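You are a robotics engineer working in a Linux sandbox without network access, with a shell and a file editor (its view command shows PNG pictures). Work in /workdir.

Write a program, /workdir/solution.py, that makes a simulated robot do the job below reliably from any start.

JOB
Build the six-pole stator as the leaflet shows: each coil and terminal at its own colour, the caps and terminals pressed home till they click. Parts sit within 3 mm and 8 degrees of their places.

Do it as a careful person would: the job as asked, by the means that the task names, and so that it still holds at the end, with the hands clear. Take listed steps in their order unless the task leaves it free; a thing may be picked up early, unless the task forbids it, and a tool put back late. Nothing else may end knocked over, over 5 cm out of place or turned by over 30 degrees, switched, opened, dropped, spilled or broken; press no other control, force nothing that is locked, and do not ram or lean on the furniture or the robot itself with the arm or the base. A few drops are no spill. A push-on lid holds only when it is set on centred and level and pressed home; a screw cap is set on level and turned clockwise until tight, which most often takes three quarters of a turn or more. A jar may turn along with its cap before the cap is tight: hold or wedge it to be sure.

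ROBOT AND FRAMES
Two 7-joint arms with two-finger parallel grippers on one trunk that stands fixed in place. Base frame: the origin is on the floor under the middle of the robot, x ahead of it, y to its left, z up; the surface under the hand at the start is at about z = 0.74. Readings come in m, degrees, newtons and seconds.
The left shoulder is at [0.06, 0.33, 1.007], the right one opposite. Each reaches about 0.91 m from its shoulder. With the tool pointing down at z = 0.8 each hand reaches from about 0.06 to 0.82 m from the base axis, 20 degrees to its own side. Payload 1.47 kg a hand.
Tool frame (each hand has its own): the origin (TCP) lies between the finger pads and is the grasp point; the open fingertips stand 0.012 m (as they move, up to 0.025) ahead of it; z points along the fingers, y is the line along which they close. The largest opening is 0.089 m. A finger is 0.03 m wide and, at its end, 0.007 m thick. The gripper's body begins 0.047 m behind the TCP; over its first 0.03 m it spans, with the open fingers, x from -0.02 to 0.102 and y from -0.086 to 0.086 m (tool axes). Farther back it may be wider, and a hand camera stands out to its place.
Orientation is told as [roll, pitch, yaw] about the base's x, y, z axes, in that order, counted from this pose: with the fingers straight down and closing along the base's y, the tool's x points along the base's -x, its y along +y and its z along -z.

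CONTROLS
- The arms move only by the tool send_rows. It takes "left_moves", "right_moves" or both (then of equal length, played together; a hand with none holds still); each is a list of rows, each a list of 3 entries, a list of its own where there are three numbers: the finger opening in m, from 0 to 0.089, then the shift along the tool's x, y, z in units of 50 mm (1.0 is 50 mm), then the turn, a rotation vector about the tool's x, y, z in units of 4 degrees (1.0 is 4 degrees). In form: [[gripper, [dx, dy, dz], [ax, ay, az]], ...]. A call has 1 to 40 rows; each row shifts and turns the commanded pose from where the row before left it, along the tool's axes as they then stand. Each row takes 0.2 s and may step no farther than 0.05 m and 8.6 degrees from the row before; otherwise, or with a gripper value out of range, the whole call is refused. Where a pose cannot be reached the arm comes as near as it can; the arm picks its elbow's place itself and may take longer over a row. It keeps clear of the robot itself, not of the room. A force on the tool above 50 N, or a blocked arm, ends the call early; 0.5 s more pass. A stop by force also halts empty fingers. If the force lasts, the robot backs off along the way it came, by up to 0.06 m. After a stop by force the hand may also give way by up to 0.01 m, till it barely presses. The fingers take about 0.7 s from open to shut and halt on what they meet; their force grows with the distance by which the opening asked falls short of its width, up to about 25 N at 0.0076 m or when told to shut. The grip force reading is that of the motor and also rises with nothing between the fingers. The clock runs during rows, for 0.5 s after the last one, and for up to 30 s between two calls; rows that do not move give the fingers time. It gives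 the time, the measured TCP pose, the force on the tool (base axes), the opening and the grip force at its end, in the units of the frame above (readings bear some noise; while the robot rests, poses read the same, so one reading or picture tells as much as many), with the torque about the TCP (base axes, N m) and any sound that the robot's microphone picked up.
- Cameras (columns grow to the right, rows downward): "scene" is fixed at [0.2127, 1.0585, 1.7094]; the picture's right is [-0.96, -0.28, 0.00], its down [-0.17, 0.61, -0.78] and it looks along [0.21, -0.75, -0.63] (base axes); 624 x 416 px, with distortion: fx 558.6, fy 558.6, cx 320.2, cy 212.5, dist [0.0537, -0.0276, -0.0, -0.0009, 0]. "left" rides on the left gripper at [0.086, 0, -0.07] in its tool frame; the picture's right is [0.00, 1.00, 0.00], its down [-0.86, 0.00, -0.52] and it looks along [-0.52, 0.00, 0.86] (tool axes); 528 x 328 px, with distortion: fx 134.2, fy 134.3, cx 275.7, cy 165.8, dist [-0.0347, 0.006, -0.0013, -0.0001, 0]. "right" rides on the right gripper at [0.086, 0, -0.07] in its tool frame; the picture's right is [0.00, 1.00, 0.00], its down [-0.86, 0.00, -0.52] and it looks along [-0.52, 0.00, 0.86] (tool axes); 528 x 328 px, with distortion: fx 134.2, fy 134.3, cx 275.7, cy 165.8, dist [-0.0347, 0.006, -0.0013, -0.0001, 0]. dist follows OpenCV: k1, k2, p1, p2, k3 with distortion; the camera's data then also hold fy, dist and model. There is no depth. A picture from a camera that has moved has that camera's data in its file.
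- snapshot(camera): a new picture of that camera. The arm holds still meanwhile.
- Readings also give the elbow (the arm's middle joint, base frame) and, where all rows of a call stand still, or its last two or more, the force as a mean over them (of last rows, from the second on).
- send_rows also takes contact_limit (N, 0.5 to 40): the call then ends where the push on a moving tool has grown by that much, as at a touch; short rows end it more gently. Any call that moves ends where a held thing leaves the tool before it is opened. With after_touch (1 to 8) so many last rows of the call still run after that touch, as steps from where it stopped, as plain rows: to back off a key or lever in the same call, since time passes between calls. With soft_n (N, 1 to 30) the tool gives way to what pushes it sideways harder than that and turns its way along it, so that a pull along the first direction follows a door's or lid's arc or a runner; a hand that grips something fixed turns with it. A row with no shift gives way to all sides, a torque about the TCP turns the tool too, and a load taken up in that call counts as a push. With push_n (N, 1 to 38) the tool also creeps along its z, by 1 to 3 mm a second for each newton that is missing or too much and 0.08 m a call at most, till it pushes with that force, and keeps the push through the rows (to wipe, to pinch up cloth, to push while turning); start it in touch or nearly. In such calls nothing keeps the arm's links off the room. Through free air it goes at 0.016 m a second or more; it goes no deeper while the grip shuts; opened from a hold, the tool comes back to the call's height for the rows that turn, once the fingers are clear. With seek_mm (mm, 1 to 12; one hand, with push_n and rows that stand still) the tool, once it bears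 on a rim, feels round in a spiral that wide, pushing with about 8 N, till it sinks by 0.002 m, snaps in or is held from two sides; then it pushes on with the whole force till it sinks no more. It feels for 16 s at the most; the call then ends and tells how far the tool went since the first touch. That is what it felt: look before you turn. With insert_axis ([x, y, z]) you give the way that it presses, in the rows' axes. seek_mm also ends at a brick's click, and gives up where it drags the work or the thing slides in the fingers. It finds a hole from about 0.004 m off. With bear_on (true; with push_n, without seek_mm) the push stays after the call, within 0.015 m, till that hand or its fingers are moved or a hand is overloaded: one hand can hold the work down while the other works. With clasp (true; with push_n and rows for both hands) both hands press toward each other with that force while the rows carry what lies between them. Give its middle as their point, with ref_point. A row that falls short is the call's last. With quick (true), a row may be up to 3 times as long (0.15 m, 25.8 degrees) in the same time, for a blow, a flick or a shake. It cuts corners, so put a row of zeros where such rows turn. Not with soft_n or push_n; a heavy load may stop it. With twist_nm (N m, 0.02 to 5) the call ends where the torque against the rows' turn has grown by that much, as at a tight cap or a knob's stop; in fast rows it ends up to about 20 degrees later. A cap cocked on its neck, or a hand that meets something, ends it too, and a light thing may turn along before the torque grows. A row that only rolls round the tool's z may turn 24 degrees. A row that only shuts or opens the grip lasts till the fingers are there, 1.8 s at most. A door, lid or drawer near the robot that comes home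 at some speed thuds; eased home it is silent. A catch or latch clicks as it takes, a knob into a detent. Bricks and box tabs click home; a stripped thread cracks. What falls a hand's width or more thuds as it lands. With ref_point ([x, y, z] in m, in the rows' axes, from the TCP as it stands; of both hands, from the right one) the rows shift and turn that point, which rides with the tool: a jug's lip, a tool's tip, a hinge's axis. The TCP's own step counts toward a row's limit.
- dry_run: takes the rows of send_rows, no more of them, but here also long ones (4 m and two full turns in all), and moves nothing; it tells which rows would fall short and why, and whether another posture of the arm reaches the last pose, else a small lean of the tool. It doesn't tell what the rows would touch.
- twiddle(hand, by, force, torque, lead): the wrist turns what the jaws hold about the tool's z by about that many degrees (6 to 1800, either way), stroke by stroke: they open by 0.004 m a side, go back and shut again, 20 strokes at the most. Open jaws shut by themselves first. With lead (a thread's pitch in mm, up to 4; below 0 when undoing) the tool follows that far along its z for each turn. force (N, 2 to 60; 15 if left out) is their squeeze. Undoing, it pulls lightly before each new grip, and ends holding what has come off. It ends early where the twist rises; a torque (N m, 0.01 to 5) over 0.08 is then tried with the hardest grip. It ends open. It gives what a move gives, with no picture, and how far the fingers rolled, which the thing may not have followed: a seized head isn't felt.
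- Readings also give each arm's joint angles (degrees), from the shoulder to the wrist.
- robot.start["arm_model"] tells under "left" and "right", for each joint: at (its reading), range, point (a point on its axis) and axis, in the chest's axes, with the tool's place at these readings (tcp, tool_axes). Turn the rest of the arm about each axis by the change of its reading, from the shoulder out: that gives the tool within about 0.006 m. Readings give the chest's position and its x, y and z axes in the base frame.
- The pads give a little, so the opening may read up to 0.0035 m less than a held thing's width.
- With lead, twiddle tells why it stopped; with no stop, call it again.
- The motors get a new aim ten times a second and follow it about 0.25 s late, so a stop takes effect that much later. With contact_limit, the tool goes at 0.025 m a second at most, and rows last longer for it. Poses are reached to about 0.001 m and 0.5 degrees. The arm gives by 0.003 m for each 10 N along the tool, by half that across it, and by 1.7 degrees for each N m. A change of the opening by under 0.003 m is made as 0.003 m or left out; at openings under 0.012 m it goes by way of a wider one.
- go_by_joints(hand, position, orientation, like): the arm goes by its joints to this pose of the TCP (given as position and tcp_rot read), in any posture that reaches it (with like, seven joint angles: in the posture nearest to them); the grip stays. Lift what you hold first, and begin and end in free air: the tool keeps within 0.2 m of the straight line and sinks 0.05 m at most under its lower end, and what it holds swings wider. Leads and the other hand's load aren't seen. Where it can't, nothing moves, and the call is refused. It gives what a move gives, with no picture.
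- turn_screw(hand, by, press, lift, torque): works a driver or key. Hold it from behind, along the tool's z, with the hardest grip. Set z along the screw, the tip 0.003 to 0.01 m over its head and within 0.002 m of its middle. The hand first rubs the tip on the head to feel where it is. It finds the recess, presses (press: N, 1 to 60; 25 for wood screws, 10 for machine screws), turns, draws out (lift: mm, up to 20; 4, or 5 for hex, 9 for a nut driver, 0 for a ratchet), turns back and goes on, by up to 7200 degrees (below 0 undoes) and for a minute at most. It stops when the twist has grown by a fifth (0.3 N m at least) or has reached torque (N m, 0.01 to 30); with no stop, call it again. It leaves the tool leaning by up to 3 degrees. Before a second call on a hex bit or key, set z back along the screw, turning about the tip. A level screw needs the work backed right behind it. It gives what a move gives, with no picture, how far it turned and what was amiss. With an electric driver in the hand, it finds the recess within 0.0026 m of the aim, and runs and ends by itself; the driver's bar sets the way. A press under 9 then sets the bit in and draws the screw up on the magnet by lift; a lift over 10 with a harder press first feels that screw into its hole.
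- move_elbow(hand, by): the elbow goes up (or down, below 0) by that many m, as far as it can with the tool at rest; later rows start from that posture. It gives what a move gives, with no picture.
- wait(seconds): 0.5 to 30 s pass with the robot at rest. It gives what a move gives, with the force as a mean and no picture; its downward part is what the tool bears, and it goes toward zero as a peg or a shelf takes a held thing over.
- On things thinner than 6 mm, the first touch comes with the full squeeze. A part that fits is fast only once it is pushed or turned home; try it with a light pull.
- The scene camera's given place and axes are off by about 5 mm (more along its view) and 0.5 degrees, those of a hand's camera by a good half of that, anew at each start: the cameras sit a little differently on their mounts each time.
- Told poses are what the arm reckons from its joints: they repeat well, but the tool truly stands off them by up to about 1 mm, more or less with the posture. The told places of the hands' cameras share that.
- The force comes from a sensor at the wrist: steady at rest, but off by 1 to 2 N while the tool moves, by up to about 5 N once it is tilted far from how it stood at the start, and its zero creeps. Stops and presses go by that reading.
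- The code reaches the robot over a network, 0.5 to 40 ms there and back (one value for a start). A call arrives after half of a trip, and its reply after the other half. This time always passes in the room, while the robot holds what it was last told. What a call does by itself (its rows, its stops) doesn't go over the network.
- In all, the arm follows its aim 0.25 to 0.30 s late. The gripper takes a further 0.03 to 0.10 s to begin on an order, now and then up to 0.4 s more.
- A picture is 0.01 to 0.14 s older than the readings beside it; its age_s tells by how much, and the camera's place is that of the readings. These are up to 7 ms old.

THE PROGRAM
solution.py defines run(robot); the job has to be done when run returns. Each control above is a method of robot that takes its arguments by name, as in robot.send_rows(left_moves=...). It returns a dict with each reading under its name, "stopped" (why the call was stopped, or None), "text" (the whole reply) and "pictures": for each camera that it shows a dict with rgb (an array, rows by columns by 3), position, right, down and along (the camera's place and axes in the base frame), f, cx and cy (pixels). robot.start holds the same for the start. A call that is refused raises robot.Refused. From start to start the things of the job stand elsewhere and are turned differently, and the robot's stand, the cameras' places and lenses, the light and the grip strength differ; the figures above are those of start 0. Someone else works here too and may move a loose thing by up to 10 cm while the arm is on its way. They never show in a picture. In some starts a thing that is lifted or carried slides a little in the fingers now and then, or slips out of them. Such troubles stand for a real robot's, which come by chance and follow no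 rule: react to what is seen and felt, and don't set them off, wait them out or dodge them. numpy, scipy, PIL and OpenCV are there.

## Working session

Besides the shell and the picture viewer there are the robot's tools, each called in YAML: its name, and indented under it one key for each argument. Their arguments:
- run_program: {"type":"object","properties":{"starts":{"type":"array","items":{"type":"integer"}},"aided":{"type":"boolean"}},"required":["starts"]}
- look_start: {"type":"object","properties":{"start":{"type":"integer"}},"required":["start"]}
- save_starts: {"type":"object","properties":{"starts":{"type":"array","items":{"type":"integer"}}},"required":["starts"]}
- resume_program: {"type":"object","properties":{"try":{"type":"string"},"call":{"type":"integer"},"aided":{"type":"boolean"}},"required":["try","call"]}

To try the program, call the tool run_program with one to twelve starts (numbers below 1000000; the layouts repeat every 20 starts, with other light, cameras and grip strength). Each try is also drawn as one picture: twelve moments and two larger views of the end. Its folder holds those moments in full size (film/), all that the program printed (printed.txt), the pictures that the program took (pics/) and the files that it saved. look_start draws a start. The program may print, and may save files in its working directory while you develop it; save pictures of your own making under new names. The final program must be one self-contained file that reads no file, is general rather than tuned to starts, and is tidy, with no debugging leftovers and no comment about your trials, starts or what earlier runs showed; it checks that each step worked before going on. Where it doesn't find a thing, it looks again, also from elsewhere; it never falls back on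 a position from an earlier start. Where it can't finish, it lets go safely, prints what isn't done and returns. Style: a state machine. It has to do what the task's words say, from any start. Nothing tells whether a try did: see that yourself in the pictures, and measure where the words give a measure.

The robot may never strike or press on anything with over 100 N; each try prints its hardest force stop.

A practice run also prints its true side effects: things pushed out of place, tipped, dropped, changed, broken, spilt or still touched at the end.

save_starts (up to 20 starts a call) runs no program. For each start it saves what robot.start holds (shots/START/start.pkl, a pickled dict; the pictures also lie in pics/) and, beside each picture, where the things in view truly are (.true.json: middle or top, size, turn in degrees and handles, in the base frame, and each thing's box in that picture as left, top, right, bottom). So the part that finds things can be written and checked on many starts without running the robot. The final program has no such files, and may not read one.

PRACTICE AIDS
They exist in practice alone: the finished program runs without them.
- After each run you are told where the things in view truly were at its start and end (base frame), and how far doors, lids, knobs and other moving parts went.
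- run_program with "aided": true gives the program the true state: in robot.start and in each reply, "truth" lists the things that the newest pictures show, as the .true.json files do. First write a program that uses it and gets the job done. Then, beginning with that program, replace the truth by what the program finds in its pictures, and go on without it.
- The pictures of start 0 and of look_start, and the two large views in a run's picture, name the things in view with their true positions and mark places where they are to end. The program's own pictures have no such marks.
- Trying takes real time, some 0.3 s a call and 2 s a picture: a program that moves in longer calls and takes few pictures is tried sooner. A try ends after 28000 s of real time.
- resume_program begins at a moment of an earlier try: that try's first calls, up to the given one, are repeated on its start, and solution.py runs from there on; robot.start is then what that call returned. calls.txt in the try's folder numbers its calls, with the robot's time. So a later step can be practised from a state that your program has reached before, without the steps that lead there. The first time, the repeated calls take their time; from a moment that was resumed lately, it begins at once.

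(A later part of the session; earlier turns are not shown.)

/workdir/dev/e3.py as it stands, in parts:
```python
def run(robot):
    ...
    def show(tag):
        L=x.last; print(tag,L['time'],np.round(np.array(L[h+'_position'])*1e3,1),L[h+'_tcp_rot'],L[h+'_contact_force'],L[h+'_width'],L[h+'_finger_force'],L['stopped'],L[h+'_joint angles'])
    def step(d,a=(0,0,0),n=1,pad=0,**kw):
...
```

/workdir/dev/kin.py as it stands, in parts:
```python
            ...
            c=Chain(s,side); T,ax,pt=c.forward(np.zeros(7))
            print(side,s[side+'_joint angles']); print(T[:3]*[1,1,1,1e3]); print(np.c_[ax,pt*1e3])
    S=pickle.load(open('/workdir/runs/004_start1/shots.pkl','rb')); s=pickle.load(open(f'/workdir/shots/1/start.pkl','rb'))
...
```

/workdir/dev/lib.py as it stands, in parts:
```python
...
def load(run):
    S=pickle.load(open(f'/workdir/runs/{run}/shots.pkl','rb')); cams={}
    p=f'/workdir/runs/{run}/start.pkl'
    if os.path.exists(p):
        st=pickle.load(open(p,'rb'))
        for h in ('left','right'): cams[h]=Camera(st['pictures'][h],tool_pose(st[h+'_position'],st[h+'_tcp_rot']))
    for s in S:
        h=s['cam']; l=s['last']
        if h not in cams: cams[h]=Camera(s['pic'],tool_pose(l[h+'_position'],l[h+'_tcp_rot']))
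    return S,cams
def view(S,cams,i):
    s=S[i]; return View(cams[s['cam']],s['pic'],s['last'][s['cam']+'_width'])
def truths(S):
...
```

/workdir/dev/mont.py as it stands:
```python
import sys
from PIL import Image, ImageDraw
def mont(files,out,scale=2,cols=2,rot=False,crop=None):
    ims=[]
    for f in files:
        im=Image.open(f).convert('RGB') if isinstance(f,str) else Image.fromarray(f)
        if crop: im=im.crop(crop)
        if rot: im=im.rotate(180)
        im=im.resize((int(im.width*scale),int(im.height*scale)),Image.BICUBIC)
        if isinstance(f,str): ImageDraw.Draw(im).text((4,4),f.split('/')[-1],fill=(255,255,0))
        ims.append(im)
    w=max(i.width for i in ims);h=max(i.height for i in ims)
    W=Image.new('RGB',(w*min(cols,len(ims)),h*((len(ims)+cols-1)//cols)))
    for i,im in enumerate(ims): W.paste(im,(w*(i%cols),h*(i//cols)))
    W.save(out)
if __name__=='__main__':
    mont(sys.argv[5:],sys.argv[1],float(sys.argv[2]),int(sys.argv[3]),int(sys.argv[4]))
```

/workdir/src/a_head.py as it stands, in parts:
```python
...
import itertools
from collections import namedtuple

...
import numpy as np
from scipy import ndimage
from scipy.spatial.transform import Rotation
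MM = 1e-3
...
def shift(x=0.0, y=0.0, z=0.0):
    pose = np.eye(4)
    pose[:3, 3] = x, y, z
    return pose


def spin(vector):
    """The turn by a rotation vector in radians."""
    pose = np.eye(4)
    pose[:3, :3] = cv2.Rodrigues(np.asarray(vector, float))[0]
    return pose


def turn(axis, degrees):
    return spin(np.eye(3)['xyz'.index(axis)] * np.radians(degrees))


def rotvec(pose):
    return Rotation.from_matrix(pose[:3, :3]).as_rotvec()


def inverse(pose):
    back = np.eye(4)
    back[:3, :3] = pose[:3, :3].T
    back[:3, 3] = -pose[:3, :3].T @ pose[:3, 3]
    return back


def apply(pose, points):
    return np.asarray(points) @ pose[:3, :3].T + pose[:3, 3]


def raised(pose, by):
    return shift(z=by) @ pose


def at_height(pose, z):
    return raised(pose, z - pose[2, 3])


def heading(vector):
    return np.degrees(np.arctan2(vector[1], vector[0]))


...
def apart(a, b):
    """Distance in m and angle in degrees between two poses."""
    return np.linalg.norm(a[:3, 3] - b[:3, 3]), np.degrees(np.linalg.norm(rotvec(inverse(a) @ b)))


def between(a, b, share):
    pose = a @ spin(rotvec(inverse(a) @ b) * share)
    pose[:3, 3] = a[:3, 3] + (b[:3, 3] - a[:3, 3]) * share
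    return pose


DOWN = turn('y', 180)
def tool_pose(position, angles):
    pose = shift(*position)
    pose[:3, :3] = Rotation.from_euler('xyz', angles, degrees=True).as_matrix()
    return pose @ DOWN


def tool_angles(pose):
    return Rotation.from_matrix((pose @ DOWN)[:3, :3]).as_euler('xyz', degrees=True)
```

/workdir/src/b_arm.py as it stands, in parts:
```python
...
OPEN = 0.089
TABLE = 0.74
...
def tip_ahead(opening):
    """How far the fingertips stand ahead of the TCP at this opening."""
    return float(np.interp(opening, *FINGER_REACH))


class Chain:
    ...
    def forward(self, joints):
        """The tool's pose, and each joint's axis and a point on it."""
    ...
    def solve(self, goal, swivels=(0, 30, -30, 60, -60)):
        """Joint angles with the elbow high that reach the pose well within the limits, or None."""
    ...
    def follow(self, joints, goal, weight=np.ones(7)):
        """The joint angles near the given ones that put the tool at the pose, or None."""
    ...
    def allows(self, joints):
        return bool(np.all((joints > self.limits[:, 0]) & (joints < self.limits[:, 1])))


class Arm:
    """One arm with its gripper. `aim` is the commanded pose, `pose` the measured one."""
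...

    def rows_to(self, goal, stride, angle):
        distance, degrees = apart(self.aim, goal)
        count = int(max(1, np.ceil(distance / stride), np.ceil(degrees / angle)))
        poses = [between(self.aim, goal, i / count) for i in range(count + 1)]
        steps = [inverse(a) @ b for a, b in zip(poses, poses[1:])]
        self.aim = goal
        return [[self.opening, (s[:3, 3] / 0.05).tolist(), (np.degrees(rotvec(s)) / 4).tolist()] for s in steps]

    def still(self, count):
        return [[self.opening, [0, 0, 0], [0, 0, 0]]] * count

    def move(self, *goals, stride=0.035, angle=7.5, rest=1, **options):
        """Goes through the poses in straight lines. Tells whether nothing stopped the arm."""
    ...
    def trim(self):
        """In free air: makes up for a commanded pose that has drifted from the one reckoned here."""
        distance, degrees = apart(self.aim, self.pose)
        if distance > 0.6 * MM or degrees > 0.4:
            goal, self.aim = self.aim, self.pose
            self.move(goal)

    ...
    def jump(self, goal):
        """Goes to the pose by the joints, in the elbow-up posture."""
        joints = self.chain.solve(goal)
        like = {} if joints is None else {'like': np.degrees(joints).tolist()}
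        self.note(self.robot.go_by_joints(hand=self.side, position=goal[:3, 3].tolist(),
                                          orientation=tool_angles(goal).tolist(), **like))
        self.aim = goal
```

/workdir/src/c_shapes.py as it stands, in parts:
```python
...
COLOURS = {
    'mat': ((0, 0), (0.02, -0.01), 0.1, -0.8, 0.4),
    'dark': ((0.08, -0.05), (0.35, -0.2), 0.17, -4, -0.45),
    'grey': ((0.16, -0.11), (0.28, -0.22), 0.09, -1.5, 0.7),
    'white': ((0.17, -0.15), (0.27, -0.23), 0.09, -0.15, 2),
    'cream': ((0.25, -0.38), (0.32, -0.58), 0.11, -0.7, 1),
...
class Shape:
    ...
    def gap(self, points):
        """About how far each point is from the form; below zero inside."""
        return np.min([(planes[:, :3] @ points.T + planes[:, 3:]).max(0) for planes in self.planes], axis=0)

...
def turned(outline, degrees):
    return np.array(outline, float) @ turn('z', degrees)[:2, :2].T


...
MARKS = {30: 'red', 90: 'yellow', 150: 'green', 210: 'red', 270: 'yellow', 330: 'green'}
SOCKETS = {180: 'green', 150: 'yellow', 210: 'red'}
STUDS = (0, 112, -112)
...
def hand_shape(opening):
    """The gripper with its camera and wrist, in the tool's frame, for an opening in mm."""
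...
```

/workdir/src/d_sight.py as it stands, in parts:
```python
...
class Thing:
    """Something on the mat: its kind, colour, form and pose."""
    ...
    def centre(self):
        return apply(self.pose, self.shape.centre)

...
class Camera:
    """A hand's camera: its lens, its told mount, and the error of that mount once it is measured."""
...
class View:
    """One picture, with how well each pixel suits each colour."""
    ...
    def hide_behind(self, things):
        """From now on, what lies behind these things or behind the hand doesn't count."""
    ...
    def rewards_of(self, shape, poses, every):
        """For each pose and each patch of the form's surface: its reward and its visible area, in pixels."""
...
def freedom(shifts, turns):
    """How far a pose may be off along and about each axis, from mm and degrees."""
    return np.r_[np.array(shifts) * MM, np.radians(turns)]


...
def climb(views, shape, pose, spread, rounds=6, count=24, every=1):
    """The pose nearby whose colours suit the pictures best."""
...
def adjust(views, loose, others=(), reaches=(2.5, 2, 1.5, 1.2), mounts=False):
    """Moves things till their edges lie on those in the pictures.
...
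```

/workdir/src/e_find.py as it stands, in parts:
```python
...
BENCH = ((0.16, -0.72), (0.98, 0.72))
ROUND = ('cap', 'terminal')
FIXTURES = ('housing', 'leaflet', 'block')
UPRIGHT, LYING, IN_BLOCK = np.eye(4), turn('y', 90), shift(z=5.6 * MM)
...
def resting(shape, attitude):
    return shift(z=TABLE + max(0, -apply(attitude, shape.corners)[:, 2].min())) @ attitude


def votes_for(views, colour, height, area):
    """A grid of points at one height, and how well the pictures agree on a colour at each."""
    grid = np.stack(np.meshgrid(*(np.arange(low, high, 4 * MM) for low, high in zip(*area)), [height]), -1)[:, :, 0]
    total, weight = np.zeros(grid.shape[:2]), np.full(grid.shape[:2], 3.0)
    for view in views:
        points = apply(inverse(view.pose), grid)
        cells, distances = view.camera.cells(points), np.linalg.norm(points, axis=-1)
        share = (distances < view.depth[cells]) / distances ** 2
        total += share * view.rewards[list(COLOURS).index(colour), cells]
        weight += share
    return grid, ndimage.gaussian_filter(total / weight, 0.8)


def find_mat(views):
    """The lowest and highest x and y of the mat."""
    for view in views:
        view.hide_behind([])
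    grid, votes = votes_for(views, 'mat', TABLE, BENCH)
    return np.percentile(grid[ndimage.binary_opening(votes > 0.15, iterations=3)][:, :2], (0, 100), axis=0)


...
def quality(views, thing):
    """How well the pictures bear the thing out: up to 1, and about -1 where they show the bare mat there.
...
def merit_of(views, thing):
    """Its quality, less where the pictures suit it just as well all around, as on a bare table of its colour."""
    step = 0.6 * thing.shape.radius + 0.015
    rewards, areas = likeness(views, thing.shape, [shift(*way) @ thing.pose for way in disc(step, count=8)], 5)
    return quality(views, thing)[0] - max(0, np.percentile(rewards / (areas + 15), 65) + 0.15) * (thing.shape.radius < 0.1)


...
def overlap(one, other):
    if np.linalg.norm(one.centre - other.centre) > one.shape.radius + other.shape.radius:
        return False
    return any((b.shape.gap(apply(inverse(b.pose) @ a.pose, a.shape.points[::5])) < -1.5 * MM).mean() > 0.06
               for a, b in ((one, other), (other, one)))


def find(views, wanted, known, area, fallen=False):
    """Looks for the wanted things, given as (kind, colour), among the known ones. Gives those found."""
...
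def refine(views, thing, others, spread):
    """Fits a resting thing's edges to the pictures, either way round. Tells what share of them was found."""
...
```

```bash
cd /workdir; python3 - <<'E'
s=open('src/e_find.py').read()
s=s.replace('''    return quality(views, thing)[0] - max(0, np.percentile(rewards / (areas + 15), 65) + 0.15) * (thing.shape.radius < 0.1)
''','''    around = max(0, np.percentile(rewards / (areas + 15), 65) + 0.15)
    return quality(views, thing)[0] - (0 if thing.kind in ('housing', 'leaflet') else around)
''')
s=s.replace('''    return any((b.shape.gap(apply(inverse(b.pose) @ a.pose, a.shape.points[::5])) < -1.5 * MM).mean() > 0.06
               for a, b in ((one, other), (other, one)))
''','''    for a, b in ((one, other), (other, one)):
        inner = (a.shape.points - 2 * MM * a.shape.normals)[::5]
        if (b.shape.gap(apply(inverse(b.pose) @ a.pose, inner)) < 0).mean() > 0.06:
            return True
    return False
''')
open('src/e_find.py','w').write(s)
E
cat > src/f_plan.py <<'E'


# ------------------------------------------------------------------ planning

Step = namedtuple('Step', 'kind colour angle')
ORDER = ([[Step('coil', colour, angle) for angle in MARKS if MARKS[angle] == colour] for colour in ('yellow', 'green', 'red')]
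         + [[Step('wedge', '', angle) for angle in range(0, 360, 60)], [Step('ring', '', 0)], [Step('cap', '', angle) for angle in STUDS]]
         + [[Step('terminal', colour, angle)] for angle, colour in SOCKETS.items()])

# In mm. A part's seat lies at `radius` and `height` on its `base`. It is held `hover` above the seat to be
# looked at, has gone in once it is less than `inside` above it, and is let go at `release` at the lowest.
Seat = namedtuple('Seat', 'base radius height hover inside release')
SEATS = {
    'coil': Seat('housing', 47.2, 6, 50, 4, 0),
    'wedge': Seat('housing', 53.1, 6, 72, 13, 9.5),
    'ring': Seat('housing', 0, 75, 21, 4, 0),
    'cap': Seat('housing', 76, 84, 11, 4.5, 2),
    'terminal': Seat('ring', 52.9, 2, 17, 7, 2),
}

# The tool's pose in the part's frame, the width between the pads, and how unwelcome the grasp is.
Grasp = namedtuple('Grasp', 'tool width cost')
# One transfer: to the seat of `step`, or without a step to a place on the mat.
Move = namedtuple('Move', 'arm part grasp opening goal step cost')


def seat_pose(step, base):
    seat = SEATS[step.kind]
    return base.pose @ turn('z', step.angle) @ shift(seat.radius * MM, 0, seat.height * MM)


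def lean_of(tool):
    return np.degrees(np.arccos(np.clip(-tool[2, 2], -1, 1)))


def is_upright(pose):
    return pose[2, 2] > 0.96


def pinches(point, azimuth, width, bite, leans=(), cost=0):
    """Grasps around a point (mm) that close across the part: from its top, and leaning by the given angles.

    The fingertips reach `bite` past the point. Leaning fingers may also take it with a corner of their pads.
    """
    holds = [(0, 0, bite)] + [(lean * s, aside, 4.2 if aside else bite) for lean in leans for s in (1, -1) for aside in (0, 10.8, -10.8)]
    frame = shift(*np.array(point) * MM) @ turn('z', azimuth)
    return [Grasp(frame @ turn('y', lean) @ DOWN @ shift(aside * MM, 0, reach * MM - tip_ahead(width * MM)),
                  width * MM, cost + abs(lean) / 20 + 0.3 * bool(aside)) for lean, aside, reach in holds]


def grasps_for(part):
    """The ways to take a part as it lies. Azimuth 180 puts the hand's camera on the part's +x side."""
    kind, upright = part.kind, is_upright(part.pose)
    level = heading(part.pose[2, :2])
    azimuths = range(0, 360, 30) if abs(part.pose[2, 2]) > 0.96 else (level, level + 180)
    if kind == 'ring':
        return [grasp for angle in (56, -56, 30, -30, 82, -82) for side in (90, -90)
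                for grasp in pinches((*turned((52, 0), angle), 5), angle + side, 21, 4, (15,), abs(abs(angle) - 56) / 50)]
    if kind == 'cap':
        return [grasp for azimuth in azimuths for grasp in pinches((0, 0, 9), azimuth, 15, 5.5, (15, 30, 45, 60))]
    if kind == 'terminal':
        return [grasp for azimuth in azimuths for grasp in pinches((0, 0, 25), azimuth, 14, 9 if upright else 5.3, (15, 30, 45, 60, 90))]
    if not upright:
        grasps = []
        for azimuth in azimuths:
            across = turned(part.shape.points[np.abs(part.shape.points[:, 2] - 0.036) < 0.008, :2] / MM, -azimuth)[:, 1]
            middle = turned((0, (across.min() + across.max()) / 2), azimuth)
            grasps += pinches((*middle, 36), azimuth, np.ptp(across), 7, (30, 45, 60, 90))
        return grasps
    faces = {'coil': ((180, 20, 0), (0, 20, 0.6), (90, 16, 1.5), (270, 16, 1.5)),
             'wedge': ((180, 8, 0), (0, 8, 0.3), (90, 14, 1.5), (270, 14, 1.5))}[kind]
    point, bite = ((0, 0, 62), 6) if kind == 'coil' else ((1, 0, 61), 4)
    return [grasp for azimuth, width, cost in faces for grasp in pinches(point, azimuth, width, bite, (15, 30, 45), cost)]


def points_of(things):
    return np.concatenate([apply(thing.pose, thing.shape.points[::2]) for thing in things])


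def clearance(tool, opening, points):
    """How far the hand stays from the points."""
    local = apply(inverse(tool), points)
    local = local[(local[:, 2] < 0.035) & (np.abs(local[:, 0]) < 0.12) & (np.abs(local[:, 1]) < 0.1)]
    return hand_shape(round(opening / MM)).gap(local).min() if len(local) else 1.0


def backed(tool, by):
    return tool @ shift(z=-by)


class Planner:
    """Chooses arm, grasp and goal for a part, clear of the other things."""

    def __init__(self, arms, things, mat, working):
        self.arms, self.things, self.mat, self.working = arms, things, mat, working
        self.leaflets = [thing for thing in things if thing.kind == 'leaflet']

    def one(self, kind):
        return next(thing for thing in self.things if thing.kind == kind)

    def off_leaflet(self, tool, corners, margin=0.012):
        return all(leaflet.shape.gap(apply(inverse(leaflet.pose) @ tool, corners)).min() > margin for leaflet in self.leaflets)

    def room(self, tool, opening, points):
        """The hand's clearance; below zero where it meets the table or the leaflet."""
        corners = hand_shape(round(opening / MM)).corners
        if apply(tool, corners)[:, 2].min() < TABLE + MM or not self.off_leaflet(tool, corners):
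            return -1.0
        return clearance(tool, opening, points)

    @staticmethod
    def strain(arm, tool):
        """How awkward it is for the arm to work at this pose and to rise from it; infinite if it can't."""
        joints = arm.chain.solve(tool)
        higher = [None] if joints is None else [arm.chain.follow(joints, pose) for pose in (backed(tool, 0.04), raised(tool, 0.1))]
        if any(posture is None or not arm.chain.allows(posture) for posture in higher):
            return np.inf
        return abs(np.degrees(joints[2])) / 30 + max(0, 45 - np.degrees(min(posture[3] for posture in higher))) / 15

    def taking(self, part, grasp, points):
        """The opening to come down with and what the grasp costs for lack of room, or None."""
        tool = part.pose @ grasp.tool
        if clearance(grasp.tool, grasp.width + 2 * MM, part.shape.points) < 0:
            return None
        for play, cost in ((14 * MM, 0), (7 * MM, 0.7)):
            room = min(self.room(pose, grasp.width + play, points) for pose in (tool, backed(tool, 0.02), backed(tool, 0.04)))
            if room > 1.5 * MM:
                return grasp.width + play, cost + max(0, 6 - room / MM) / 3
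        return None

    def best(self, part, goals, limit=np.inf):
        """The cheapest move of the part to one of the goals, given as (pose, step), or None."""
        points = points_of([thing for thing in self.things if thing is not part])
        options = []
        for grasp in grasps_for(part):
            lean = lean_of(part.pose @ grasp.tool)
            for goal, step in goals:
                if max(lean, lean_of(goal @ grasp.tool)) < 66 and not (step and grasp.cost > 1 and part.kind in ('coil', 'wedge')):
                    options.append((grasp.cost + (lean / 40) ** 2 + (lean_of(goal @ grasp.tool) / 40) ** 2, grasp, goal, step))
        takings, best = {}, None
        for cost, grasp, goal, step in sorted(options, key=lambda option: option[0]):
            if cost >= limit - 0.05:
                break
            if id(grasp) not in takings:
                taking = self.taking(part, grasp, points)
                takings[id(grasp)] = taking, [(arm, self.strain(arm, part.pose @ grasp.tool)) for arm in self.arms if taking]
            taking, strains = takings[id(grasp)]
            strains = [(arm, cost + taking[1] + strain + 0.7 * (arm is not self.working)) for arm, strain in strains]
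            strains = [(arm, strain) for arm, strain in strains if strain < limit - 0.05]
            tool = raised(goal, SEATS[part.kind].release * MM if step else 0) @ grasp.tool
            if strains and self.room(tool, grasp.width + (4 if step else 10) * MM, points) > (-0.3 if step else 4) * MM:
                for arm, strain in strains:
                    total = strain + self.strain(arm, tool)
                    if total < limit:
                        best, limit = Move(arm, part, grasp, taking[0], goal, step, total), total
        return best

    def seats_for(self, steps):
        azimuths = range(0, 360, 15 if steps[0].kind == 'terminal' else 30) if steps[0].kind in ROUND else (0,)
        return [(seat_pose(step, self.one(SEATS[step.kind].base)) @ turn('z', azimuth), step) for step in steps for azimuth in azimuths]

    def free_spots(self, part):
        """Places on the mat with much room around them, not far from the part and the housing."""
        points = points_of([thing for thing in self.things if thing is not part])[::3, :2]
        lows, highs = np.maximum(self.mat[0] + 0.07, (0.3, -0.5)), np.minimum(self.mat[1] - 0.07, (0.7, 0.5))
        grid = np.stack(np.meshgrid(*(np.arange(low, high, 0.02) for low, high in zip(lows, highs))), -1).reshape(-1, 2)
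        room = spatial.cKDTree(points).query(grid)[0] - part.shape.radius
        far = sum(np.linalg.norm(grid - thing.centre[:2], axis=1) for thing in (part, self.one('housing')))
        spots = []
        for i in np.argsort(0.08 * far - np.minimum(room, 0.06)):
            if room[i] > 0.008 and all(np.linalg.norm(grid[i] - spot) > 0.09 for spot in spots) and self.on_open_mat(grid[i]):
                spots.append(grid[i])
        return spots[:8]

    def on_open_mat(self, spot):
        return self.off_leaflet(np.eye(4), np.array([[*spot, TABLE + MM]]), 0.05)

    def plan(self, parts, steps):
        """A move that seats one of the parts, or else one that sets a part down where it can be taken for that."""
        seats, best = self.seats_for(steps), None
        for part in sorted(parts, key=lambda part: np.linalg.norm(part.centre - self.one('housing').centre)):
            best = self.best(part, seats, best.cost - 0.5 if best else 12) or best
        for part in parts if best is None else []:
            best = best or self.staging(part, seats)
        return best

    def staging(self, part, seats):
        attitudes = [LYING if part.kind == 'terminal' else UPRIGHT] + ([LYING] if part.kind == 'cap' else [])
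        for attitude in attitudes:
            rest = resting(part.shape, attitude)
            rest = shift(*-apply(rest, part.shape.centre)[:2]) @ rest
            if not is_upright(rest) and abs(part.pose[2, 2]) < 0.96:
                rest = rest @ turn('z', 180 - heading(part.pose[2, :2]))
            for spot in self.free_spots(part):
                goals = [shift(*spot) @ turn('z', angle) @ rest for angle in range(0, 360, 30)]
                while goals and (move := self.best(part, [(goal, None) for goal in goals], 12)):
                    if Planner(self.arms, [t for t in self.things if t is not part], self.mat, move.arm).best(
                            Thing(part.kind, part.colour, move.goal), seats, 9):
                        return move
                    goals = [goal for goal in goals if goal is not move.goal]
        return None

    def within_reach(self, arm, tool):
        """The pose, drawn toward easy reach and away from the leaflet as far as need be."""
        corners = hand_shape(round(OPEN / MM)).corners
        home = arm.chain.shoulder[:2] * (1, 0.5) + (0.34, 0)
        for share in np.linspace(0, 1, 21):
            pose = shift(*(home - tool[:2, 3]) * share) @ tool
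            if self.off_leaflet(pose, corners, 0.025) and arm.chain.solve(pose) is not None:
                return pose
        return pose

    def route(self, arm, goal, load=None):
        """Poses that lead the hand over all things to the goal. `load`: the corners of what it holds."""
        corners = hand_shape(round(arm.opening / MM)).corners
        corners = corners if load is None else np.r_[corners, load]
        joints = arm.chain.solve(goal)
        shares = np.linspace(0, 1, 13)
        turns = [between(arm.aim, goal, share) if joints is None or share in (0, 1)
                 else arm.chain.forward(arm.joints + (joints - arm.joints) * share)[0] for share in shares]
        tops = [np.zeros((0, 3))] + [apply(thing.pose, thing.shape.corners) for thing in self.things if thing.kind != 'leaflet']
        tops = np.concatenate(tops)
        for pull in (0, 0.05, 0.1, 0.16, 0.24, 0.32):
            ends = [pose[:3, 3] - (min(pull, max(0, pose[0, 3] - 0.35)), 0, 0) for pose in (arm.aim, goal)]
            path = [arm.aim] + [shift(*ends[0] + (ends[1] - ends[0]) * share - pose[:3, 3]) @ pose
                                for share, pose in zip(shares, turns)] + [goal]
            height = max(self.safe_height(pose, corners, tops) for pose in path[1:-1])
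            first, last = max(height, arm.aim[2, 3]), max(height, goal[2, 3])
            path = [at_height(pose, first + (last - first) * share) for pose, share in zip(path, [0, *shares, 1])]
            if all(self.off_leaflet(pose, corners, 0.01) for pose in path[1:-1]):
                break
        return path + [goal]

    @staticmethod
    def safe_height(tool, corners, tops):
        """The lowest height of the TCP at which the hand passes over everything near it."""
        near = tops[np.linalg.norm(tops[:, :2] - tool[:2, 3], axis=1) < 0.17, 2]
        return near.max(initial=TABLE + 0.02) + 0.016 + tool[2, 3] - apply(tool, corners)[:, 2].min()
E
sed -i "s/^from scipy import ndimage/from scipy import ndimage, spatial/" src/a_head.py
sed -i "s/SOCKETS = {180: 'green', 150: 'yellow', 210: 'red'}/SOCKETS = {210: 'red', 180: 'green', 150: 'yellow'}/" src/c_shapes.py
python3 - <<'E'
s=open('/workdir/src/b_arm.py').read()
a=s.index('    def rows_to'); b=s.index('    def still')
s=s[:a]+'''    def rows_to(self, goal, stride, angle):
        distance, degrees = apart(self.aim, goal)
        count = int(np.ceil(max(distance / stride, degrees / angle) - 1e-6))
        poses = [between(self.aim, goal, i / max(count, 1)) for i in range(count + 1)]
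        steps = [inverse(a) @ b for a, b in zip(poses, poses[1:])]
        self.aim = goal
        return [[self.opening, (s[:3, 3] / 0.05).tolist(), (np.degrees(rotvec(s)) / 4).tolist()] for s in steps]

'''+s[b:]
open('/workdir/src/b_arm.py','w').write(s)
E
cat > src/g_build.py <<'E'


# ------------------------------------------------------------------ the job

ON_TABLE = freedom([5, 5, 0.01], [0.01, 0.01, 20])
ALL_THINGS = [(kind, '') for kind in FIXTURES] + [(step.kind, step.colour) for steps in ORDER for step in steps]

# Where a hand looks from, beside the housing on its own side: ahead, outward, height, and its turn.
LOOKOUTS = ((0.1, 0.15, 0.97, 0), (0.12, 0.4, 0.97, 30), (-0.1, 0.42, 0.97, 50), (-0.02, 0.28, 0.95, 180),
            (0.0, 0.02, 0.9, 180), (0.0, 0.02, 0.9, 90), (-0.02, 0.0, 0.9, 0), (0.0, 0.0, 0.9, -90))


def looking_down(x, y, z, yaw):
    return tool_pose([x, y, z], [0, 0, yaw])


class Builder:
    """The state machine. Each state is a method that returns the next one."""

    def __init__(self, robot):
        self.robot = robot
        self.arms = [Arm(robot, side) for side in ('left', 'right')]
        self.cameras = {arm: Camera(robot.start['pictures'][arm.side], arm.pose) for arm in self.arms}
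        self.things, self.mat, self.arm = [], np.array(BENCH), None
        self.seated = {}

    def run(self):
        state = self.survey
        while state:
            state = state()

    # -------------------------------------------------------------- helpers

    @property
    def planner(self):
        return Planner(self.arms, self.things, self.mat, self.arm)

    def one(self, kind):
        return next((thing for thing in self.things if thing.kind == kind), None)

    def others(self, *things):
        return [thing for thing in self.things if thing not in things]

    def missing(self):
        return list((Counter(ALL_THINGS) - Counter((thing.kind, thing.colour) for thing in self.things)).elements())

    def look(self):
        picture = self.robot.snapshot(camera=self.arm.side)['pictures'][self.arm.side]
        return View(self.cameras[self.arm], picture, self.arm.width)

    def travel(self, goal, load=None):
        """Takes the working hand over all things to the pose. Tells whether it got there."""
        arm = self.arm
        if not arm.move(*self.planner.route(arm, goal, load)):
            return False
        joints = arm.chain.solve(goal)
        distance, degrees = apart(arm.pose, goal)
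        if distance > 4 * MM or degrees > 2.5 or (joints is not None and np.abs(arm.joints - joints).max() > np.radians(25)):
            arm.jump(goal)
        arm.trim()
        return not arm.stopped

    def park(self):
        outward = np.sign(self.arm.chain.shoulder[1])
        self.travel(looking_down(0.32, 0.56 * outward, 1.04, 45 * outward))
        self.arm = None

    def use(self, arm):
        if self.arm not in (None, arm):
            self.park()
        self.arm = arm

    def look_from(self, x, y, z, yaw):
        self.travel(self.planner.within_reach(self.arm, looking_down(x, y, z, yaw)))
        return self.look()

    # -------------------------------------------------------------- states: getting to know the bench

    def survey(self):
        """Finds the housing, measures each camera's mount on it, and then finds all the other things."""
        left, right = self.arms
        self.use(right)
        views = [View(self.cameras[arm], self.robot.start['pictures'][arm.side], arm.width) for arm in self.arms]
        for arm in (left, right):
            self.use(arm)
            outward = np.sign(arm.chain.shoulder[1])
            own = [self.look_from(0.38, 0.13 * outward, 0.97, 5 * outward)]
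            for x, y, yaw in ((0.46, 0, 0), (0.42, 0.3, -30), (0.42, -0.05, -40), (0.4, 0.1, 180)):
                if not (self.one('housing') and self.one('leaflet')):
                    own.append(self.look_from(x, y * outward, 1.0, yaw * outward))
                    wanted = [(kind, '') for kind in ('housing', 'leaflet') if not self.one(kind)]
                    self.things += find(views + own, wanted, self.things, find_mat(views + own))
            housing = self.one('housing')
            if housing is None:
                return self.finish
            x, y = housing.pose[:2, 3]
            own += [self.look_from(x + ahead, y + aside * outward, z, yaw * outward) for ahead, aside, z, yaw in LOOKOUTS]
            housing.pose = climb(own, housing.shape, housing.pose, ON_TABLE, every=10)
            for reaches in ((6, 5, 4, 3, 2), (3, 2, 1.5, 1.2)):
                adjust(own, [(housing, housing.pose, ON_TABLE * 2)], reaches=reaches, mounts=True)
                refine(own, housing, [], ON_TABLE)
            views += own
        views = views[2:]
        self.mat = find_mat(views)
        self.things = [housing]
        self.add(views, self.mat, False)
        return self.choose

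    def add(self, views, area, fallen):
        """Looks for the missing things in the pictures."""
        found = find(views, self.missing(), self.things, area, fallen)
        self.things += found
        for thing in found:
            best = sorted(views, key=lambda view: -view.rewards_of(thing.shape, thing.pose[None], 5)[1].sum())[:5]
            flat = is_upright(thing.pose) and thing.kind != 'terminal'
            refine(best, thing, self.others(thing), ON_TABLE if flat else freedom([5, 5, 2], [5, 5, 20]))

    def choose(self):
        return self.finish

    def finish(self):
        self.park()
E
sed -i "s/^from collections import namedtuple/from collections import Counter, namedtuple/" src/a_head.py; sed -i '/^ON_TABLE/d' src/e_find.py
cat > src/z_run.py <<'E'


def run(robot):
    Builder(robot).run()
E
cat > dev/rec.py <<'E'

# ---- dev recorder
import pickle, time as _time, traceback
np.set_printoptions(precision=1,suppress=True,linewidth=190)
SHOTS=[]; STATE=['start']
def fmt(t):
    p=t.pose; tilt=np.degrees(np.arccos(np.clip(p[2,2],-1,1)))
    return f'{str(t):16s} {p[0,3]*1e3:7.1f} {p[1,3]*1e3:7.1f} {p[2,3]*1e3-740:5.1f} yaw {heading(p[:3,0]) if tilt<45 else heading(-p[:3,2]):6.1f} tilt {tilt:5.1f}'
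LOG=open('log.txt','w')
def log(*a): print(*a,file=LOG,flush=True)
class Spy:
    def __init__(s,robot): s.r=robot; s.start=robot.start; s.Refused=robot.Refused; s.last=robot.start; s.n=0
    def snapshot(s,camera):
        r=s.r.snapshot(camera=camera); s.n+=1; b=s.b
        SHOTS.append(dict(tag=STATE[0],cam=camera,pic=r['pictures'][camera],truth=r.get('truth'),last={k:v for k,v in s.last.items() if k not in('pictures','truth')},
            error=b.cameras[b.arm].error.copy(),things=[(t.kind,t.colour,t.pose.copy()) for t in b.things]))
        log(f'   [{s.n}] shot {len(SHOTS)-1}'); return r
    def __getattr__(s,name):
        f=getattr(s.r,name)
        def g(**k):
            r=f(**k); s.n+=1
            if name=='dry_run': return r
            s.last=r; h=k.get('hand') or ('left' if 'left_moves' in k else 'right')
            ex=[l for l in r['text'].split('\n') if not l.startswith(('left_','right_','chest','time','stopped','left joints','right joints'))]
            log(f"   [{s.n}] {name[:4]} {h[0]} t{r['time']:.0f} n{len(k.get(h+'_moves',[]))}",np.array(r[h+'_position'])*1e3,r[h+'_tcp_rot'],'F',r[h+'_contact_force'],'w',round(r[h+'_width']*1e3,1),(r['stopped'] or '')[:60],*ex)
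            return r
        return g
def run(robot):
    pickle.dump({k:v for k,v in robot.start.items()},open('start.pkl','wb'))
    spy=Spy(robot); b=spy.b=Builder(spy); state=b.survey
    if 'prepare' in globals(): state=prepare(b) or state
    try:
        while state:
            STATE[0]=state.__name__; log('STATE',STATE[0],getattr(b,'move',None) and (str(b.move.part),b.move.step and b.move.step.angle)); t=_time.process_time(); state=state()
            if _time.process_time()-t>3: log('   cpu',round(_time.process_time()-t,1))
            if STATE[0] in('survey','search'):
                for t in b.things: log('  ',fmt(t),round(float(getattr(t,'merit',0)),2))
                log('missing',b.missing(),b.mat.ravel()*1e3,[(c.error[:3]*1e3,np.degrees(c.error[3:])*10) for c in b.cameras.values()])
                if STATE[0]=='survey': pickle.dump(dict(things=[(t.kind,t.colour,t.pose) for t in b.things],mat=b.mat,errors={a.side:c.error for a,c in b.cameras.items()}),open('world.pkl','wb'))
    except Exception: log(traceback.format_exc()); print(traceback.format_exc()[-600:])
    pickle.dump(SHOTS,open('shots.pkl','wb'))
E
cat > dev/mock.py <<'E'
"""kinematic mock robot with a flat-shaded renderer; no physics"""
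exec(open('/workdir/dev/lib.py').read())
RGB=dict(mat=(90,125,165),dark=(32,32,34),grey=(125,130,135),white=(200,205,210),cream=(160,160,125),wood=(180,150,115),brass=(170,150,70),track=(160,120,95),wire=(110,45,42),red=(190,50,52),green=(60,140,92),yellow=(210,180,55))
class Mock:
    class Refused(Exception): pass
    def __init__(s,start,things):
        s.start=start; s.things=things; s.t=0; s.arms={}
        for h in('left','right'):
            a=Arm(s,h); s.arms[h]=dict(chain=a.chain,pose=a.pose,q=a.joints,w=0.0888,cam=Camera(start['pictures'][h],a.pose))
    def reply(s):
        r=dict(stopped=None,text='',time=s.t)
        for h,a in s.arms.items():
            r.update({h+'_position':a['pose'][:3,3].tolist(),h+'_tcp_rot':tool_angles(a['pose']).round(2).tolist(),h+'_contact_force':[0,0,0],h+'_width':a['w'],h+'_joint angles':np.degrees(a['q']).tolist()})
        return r
    def send_rows(s,left_moves=None,right_moves=None,**k):
        h='left' if left_moves else 'right'; a=s.arms[h]; rows=left_moves or right_moves; assert 1<=len(rows)<=40
        for w,d,r in rows:
            assert np.linalg.norm(d)<=1 and np.linalg.norm(r)<=2.15 and 0<=w<=.089
            a['pose']=a['pose']@shift(*np.array(d)*.05)@spin(np.radians(np.array(r)*4)); a['w']=w; s.t+=.2
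            q=a['chain'].follow(a['q'],a['pose'])
            if q is None or not a['chain'].allows(q): s.bad=getattr(s,'bad',0)+1
            if q is not None: a['q']=q
        return s.reply()
    def go_by_joints(s,hand,position,orientation,like=None):
        a=s.arms[hand]; a['pose']=tool_pose(position,orientation); a['q']=np.radians(like); s.jumps=getattr(s,'jumps',0)+1; return s.reply()
    def snapshot(s,camera):
        a=s.arms[camera]; c=a['cam']; P=a['pose']@c.mount; pic=dict(s.start['pictures'][camera],position=P[:3,3],right=P[:3,0],down=P[:3,1],along=P[:3,2])
        v=View(c,pic,a['w']); v.hide_behind(s.things); im=np.array([RGB[k] for k in COLOURS],float)[v.known]*np.exp(c.mat-np.log(np.array(RGB['mat'])+6.))
        pic['rgb']=cv2.GaussianBlur(im.reshape(v.rgb.shape),(0,0),.6).clip(0,255).astype(np.uint8); return dict(pictures={camera:pic})
E
cat > /tmp/t5.py <<'E'
exec(open('/workdir/dev/mock.py').read()); os.chdir('/tmp'); exec(open('/workdir/dev/rec.py').read())
S,c=load('013_start27'); st=pickle.load(open('/workdir/runs/013_start27/start.pkl','rb'))
T=truths(S)+[Thing('housing','',shift(.42,-.03,TABLE)),Thing('leaflet','',shift(.634,.078,TABLE)@turn('z',-11.4))]
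m=Mock(st,T); run(m); print(getattr(m,'bad',0),getattr(m,'jumps',0))
E
python3 /tmp/t5.py; tail -50 /tmp/log.txt | cut -c1-150
```

```text
34 9
   [26] send l t47 n2 [419.3 -30.8 900. ] [-0.0, 0.0, -90.0] F [0, 0, 0] w 89.0  
   [27] shot 9
   [28] send l t52 n25 [ 320.  560. 1040.] [0.0, -0.0, 45.0] F [0, 0, 0] w 89.0  
   [29] go_b l t52 n0 [ 320.  560. 1040.] [0.0, 0.0, 45.0] F [0, 0, 0] w 89.0  
   [30] send r t60 n40 [ 360.  -273.3  993.3] [-0.35, 1.16, -138.63] F [0, 0, 0] w 89.0  
   [31] send r t65 n21 [ 380. -130.  970.] [0.0, -0.0, -5.0] F [0, 0, 0] w 89.0  
   [32] shot 10
   [33] send r t67 n13 [ 520.  -180.1  970. ] [0.0, -0.0, -0.0] F [0, 0, 0] w 89.0  
   [34] shot 11
   [35] send r t70 n13 [ 540.  -430.1  970. ] [0.0, 0.0, -30.0] F [0, 0, 0] w 89.0  
   [36] go_b r t70 n0 [ 540.  -430.1  970. ] [-0.0, -0.0, -30.0] F [0, 0, 0] w 89.0  
   [37] shot 12
   [38] send r t72 n13 [ 320.  -450.1  970. ] [0.0, -0.0, -50.0] F [0, 0, 0] w 89.0  
   [39] shot 13
   [40] send r t77 n25 [ 400.  -310.1  950. ] [0.0, 0.0, 180.0] F [0, 0, 0] w 89.0  
   [41] go_b r t77 n0 [ 400.  -310.1  950. ] [0.0, -0.0, -180.0] F [0, 0, 0] w 89.0  
   [42] shot 14
   [43] send r t80 n13 [420.  -50.1 900. ] [0.0, -0.0, -180.0] F [0, 0, 0] w 89.0  
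   [44] shot 15
   [45] send r t84 n18 [420.  -50.1 900. ] [-0.0, 0.0, -90.0] F [0, 0, 0] w 89.0  
   [46] shot 16
   [47] send r t88 n24 [400.  -30.1 900. ] [0.0, 0.0, 0.0] F [0, 0, 0] w 89.0  
   [48] go_b r t88 n0 [400.  -30.1 900. ] [0.0, -0.0, 0.0] F [0, 0, 0] w 89.0  
   [49] shot 17
   [50] send r t96 n40 [419.6 -30.1 900. ] [0.0, -0.01, 95.63] F [0, 0, 0] w 89.0  
   [51] send r t97 n2 [420.  -30.1 900. ] [-0.0, 0.0, 90.0] F [0, 0, 0] w 89.0  
   [52] shot 18
   cpu 33.5
   housing            420.0   -29.9  -0.0 yaw    0.0 tilt   0.0 0.84
   leaflet            620.6   -10.8   0.0 yaw   -4.4 tilt   0.0 0.65
   ring               427.0  -276.0   0.0 yaw    4.0 tilt   0.0 0.87
   red coil           538.6   252.5  -0.0 yaw  161.1 tilt   0.0 0.73
   red coil           421.1   341.7   0.0 yaw   52.3 tilt   0.0 0.72
   green coil         474.4   205.9  -0.0 yaw -149.8 tilt   0.0 0.71
   green coil         281.0   219.8   0.0 yaw   51.9 tilt   0.0 0.7
   yellow coil        248.5   120.7  -0.0 yaw   79.6 tilt   0.0 0.7
   yellow coil        419.4   115.7  -0.0 yaw -107.7 tilt   0.0 0.7
   wedge              268.9    14.4   0.0 yaw -146.8 tilt   0.0 0.96
   wedge              258.6   -64.2  -0.0 yaw  -98.4 tilt   0.0 0.96
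   wedge              357.6   142.0   0.0 yaw   54.0 tilt   0.0 0.96
   wedge              274.2   310.3  -0.0 yaw -125.3 tilt   0.0 0.95
   wedge              454.7   415.6  -0.0 yaw -162.8 tilt   0.0 0.94
   wedge              346.3   332.8  -0.0 yaw  140.0 tilt   0.0 0.92
   cap                532.2  -279.1   0.1 yaw   -1.0 tilt   0.0 0.92
   cap                568.1  -258.1   0.1 yaw   -4.4 tilt   0.0 0.9
missing [('block', ''), ('cap', ''), ('terminal', 'red'), ('terminal', 'green'), ('terminal', 'yellow')] [ 160. -720.  976.  716.] [(array([ 0. ,  0.4
STATE choose None
STATE finish None
   [53] send r t102 n25 [ 320. -560. 1040.] [0.0, -0.0, -45.0] F [0, 0, 0] w 89.0  
   [54] go_b r t102 n0 [ 320. -560. 1040.] [-0.0, 0.0, -45.0] F [0, 0, 0] w 89.0  
```

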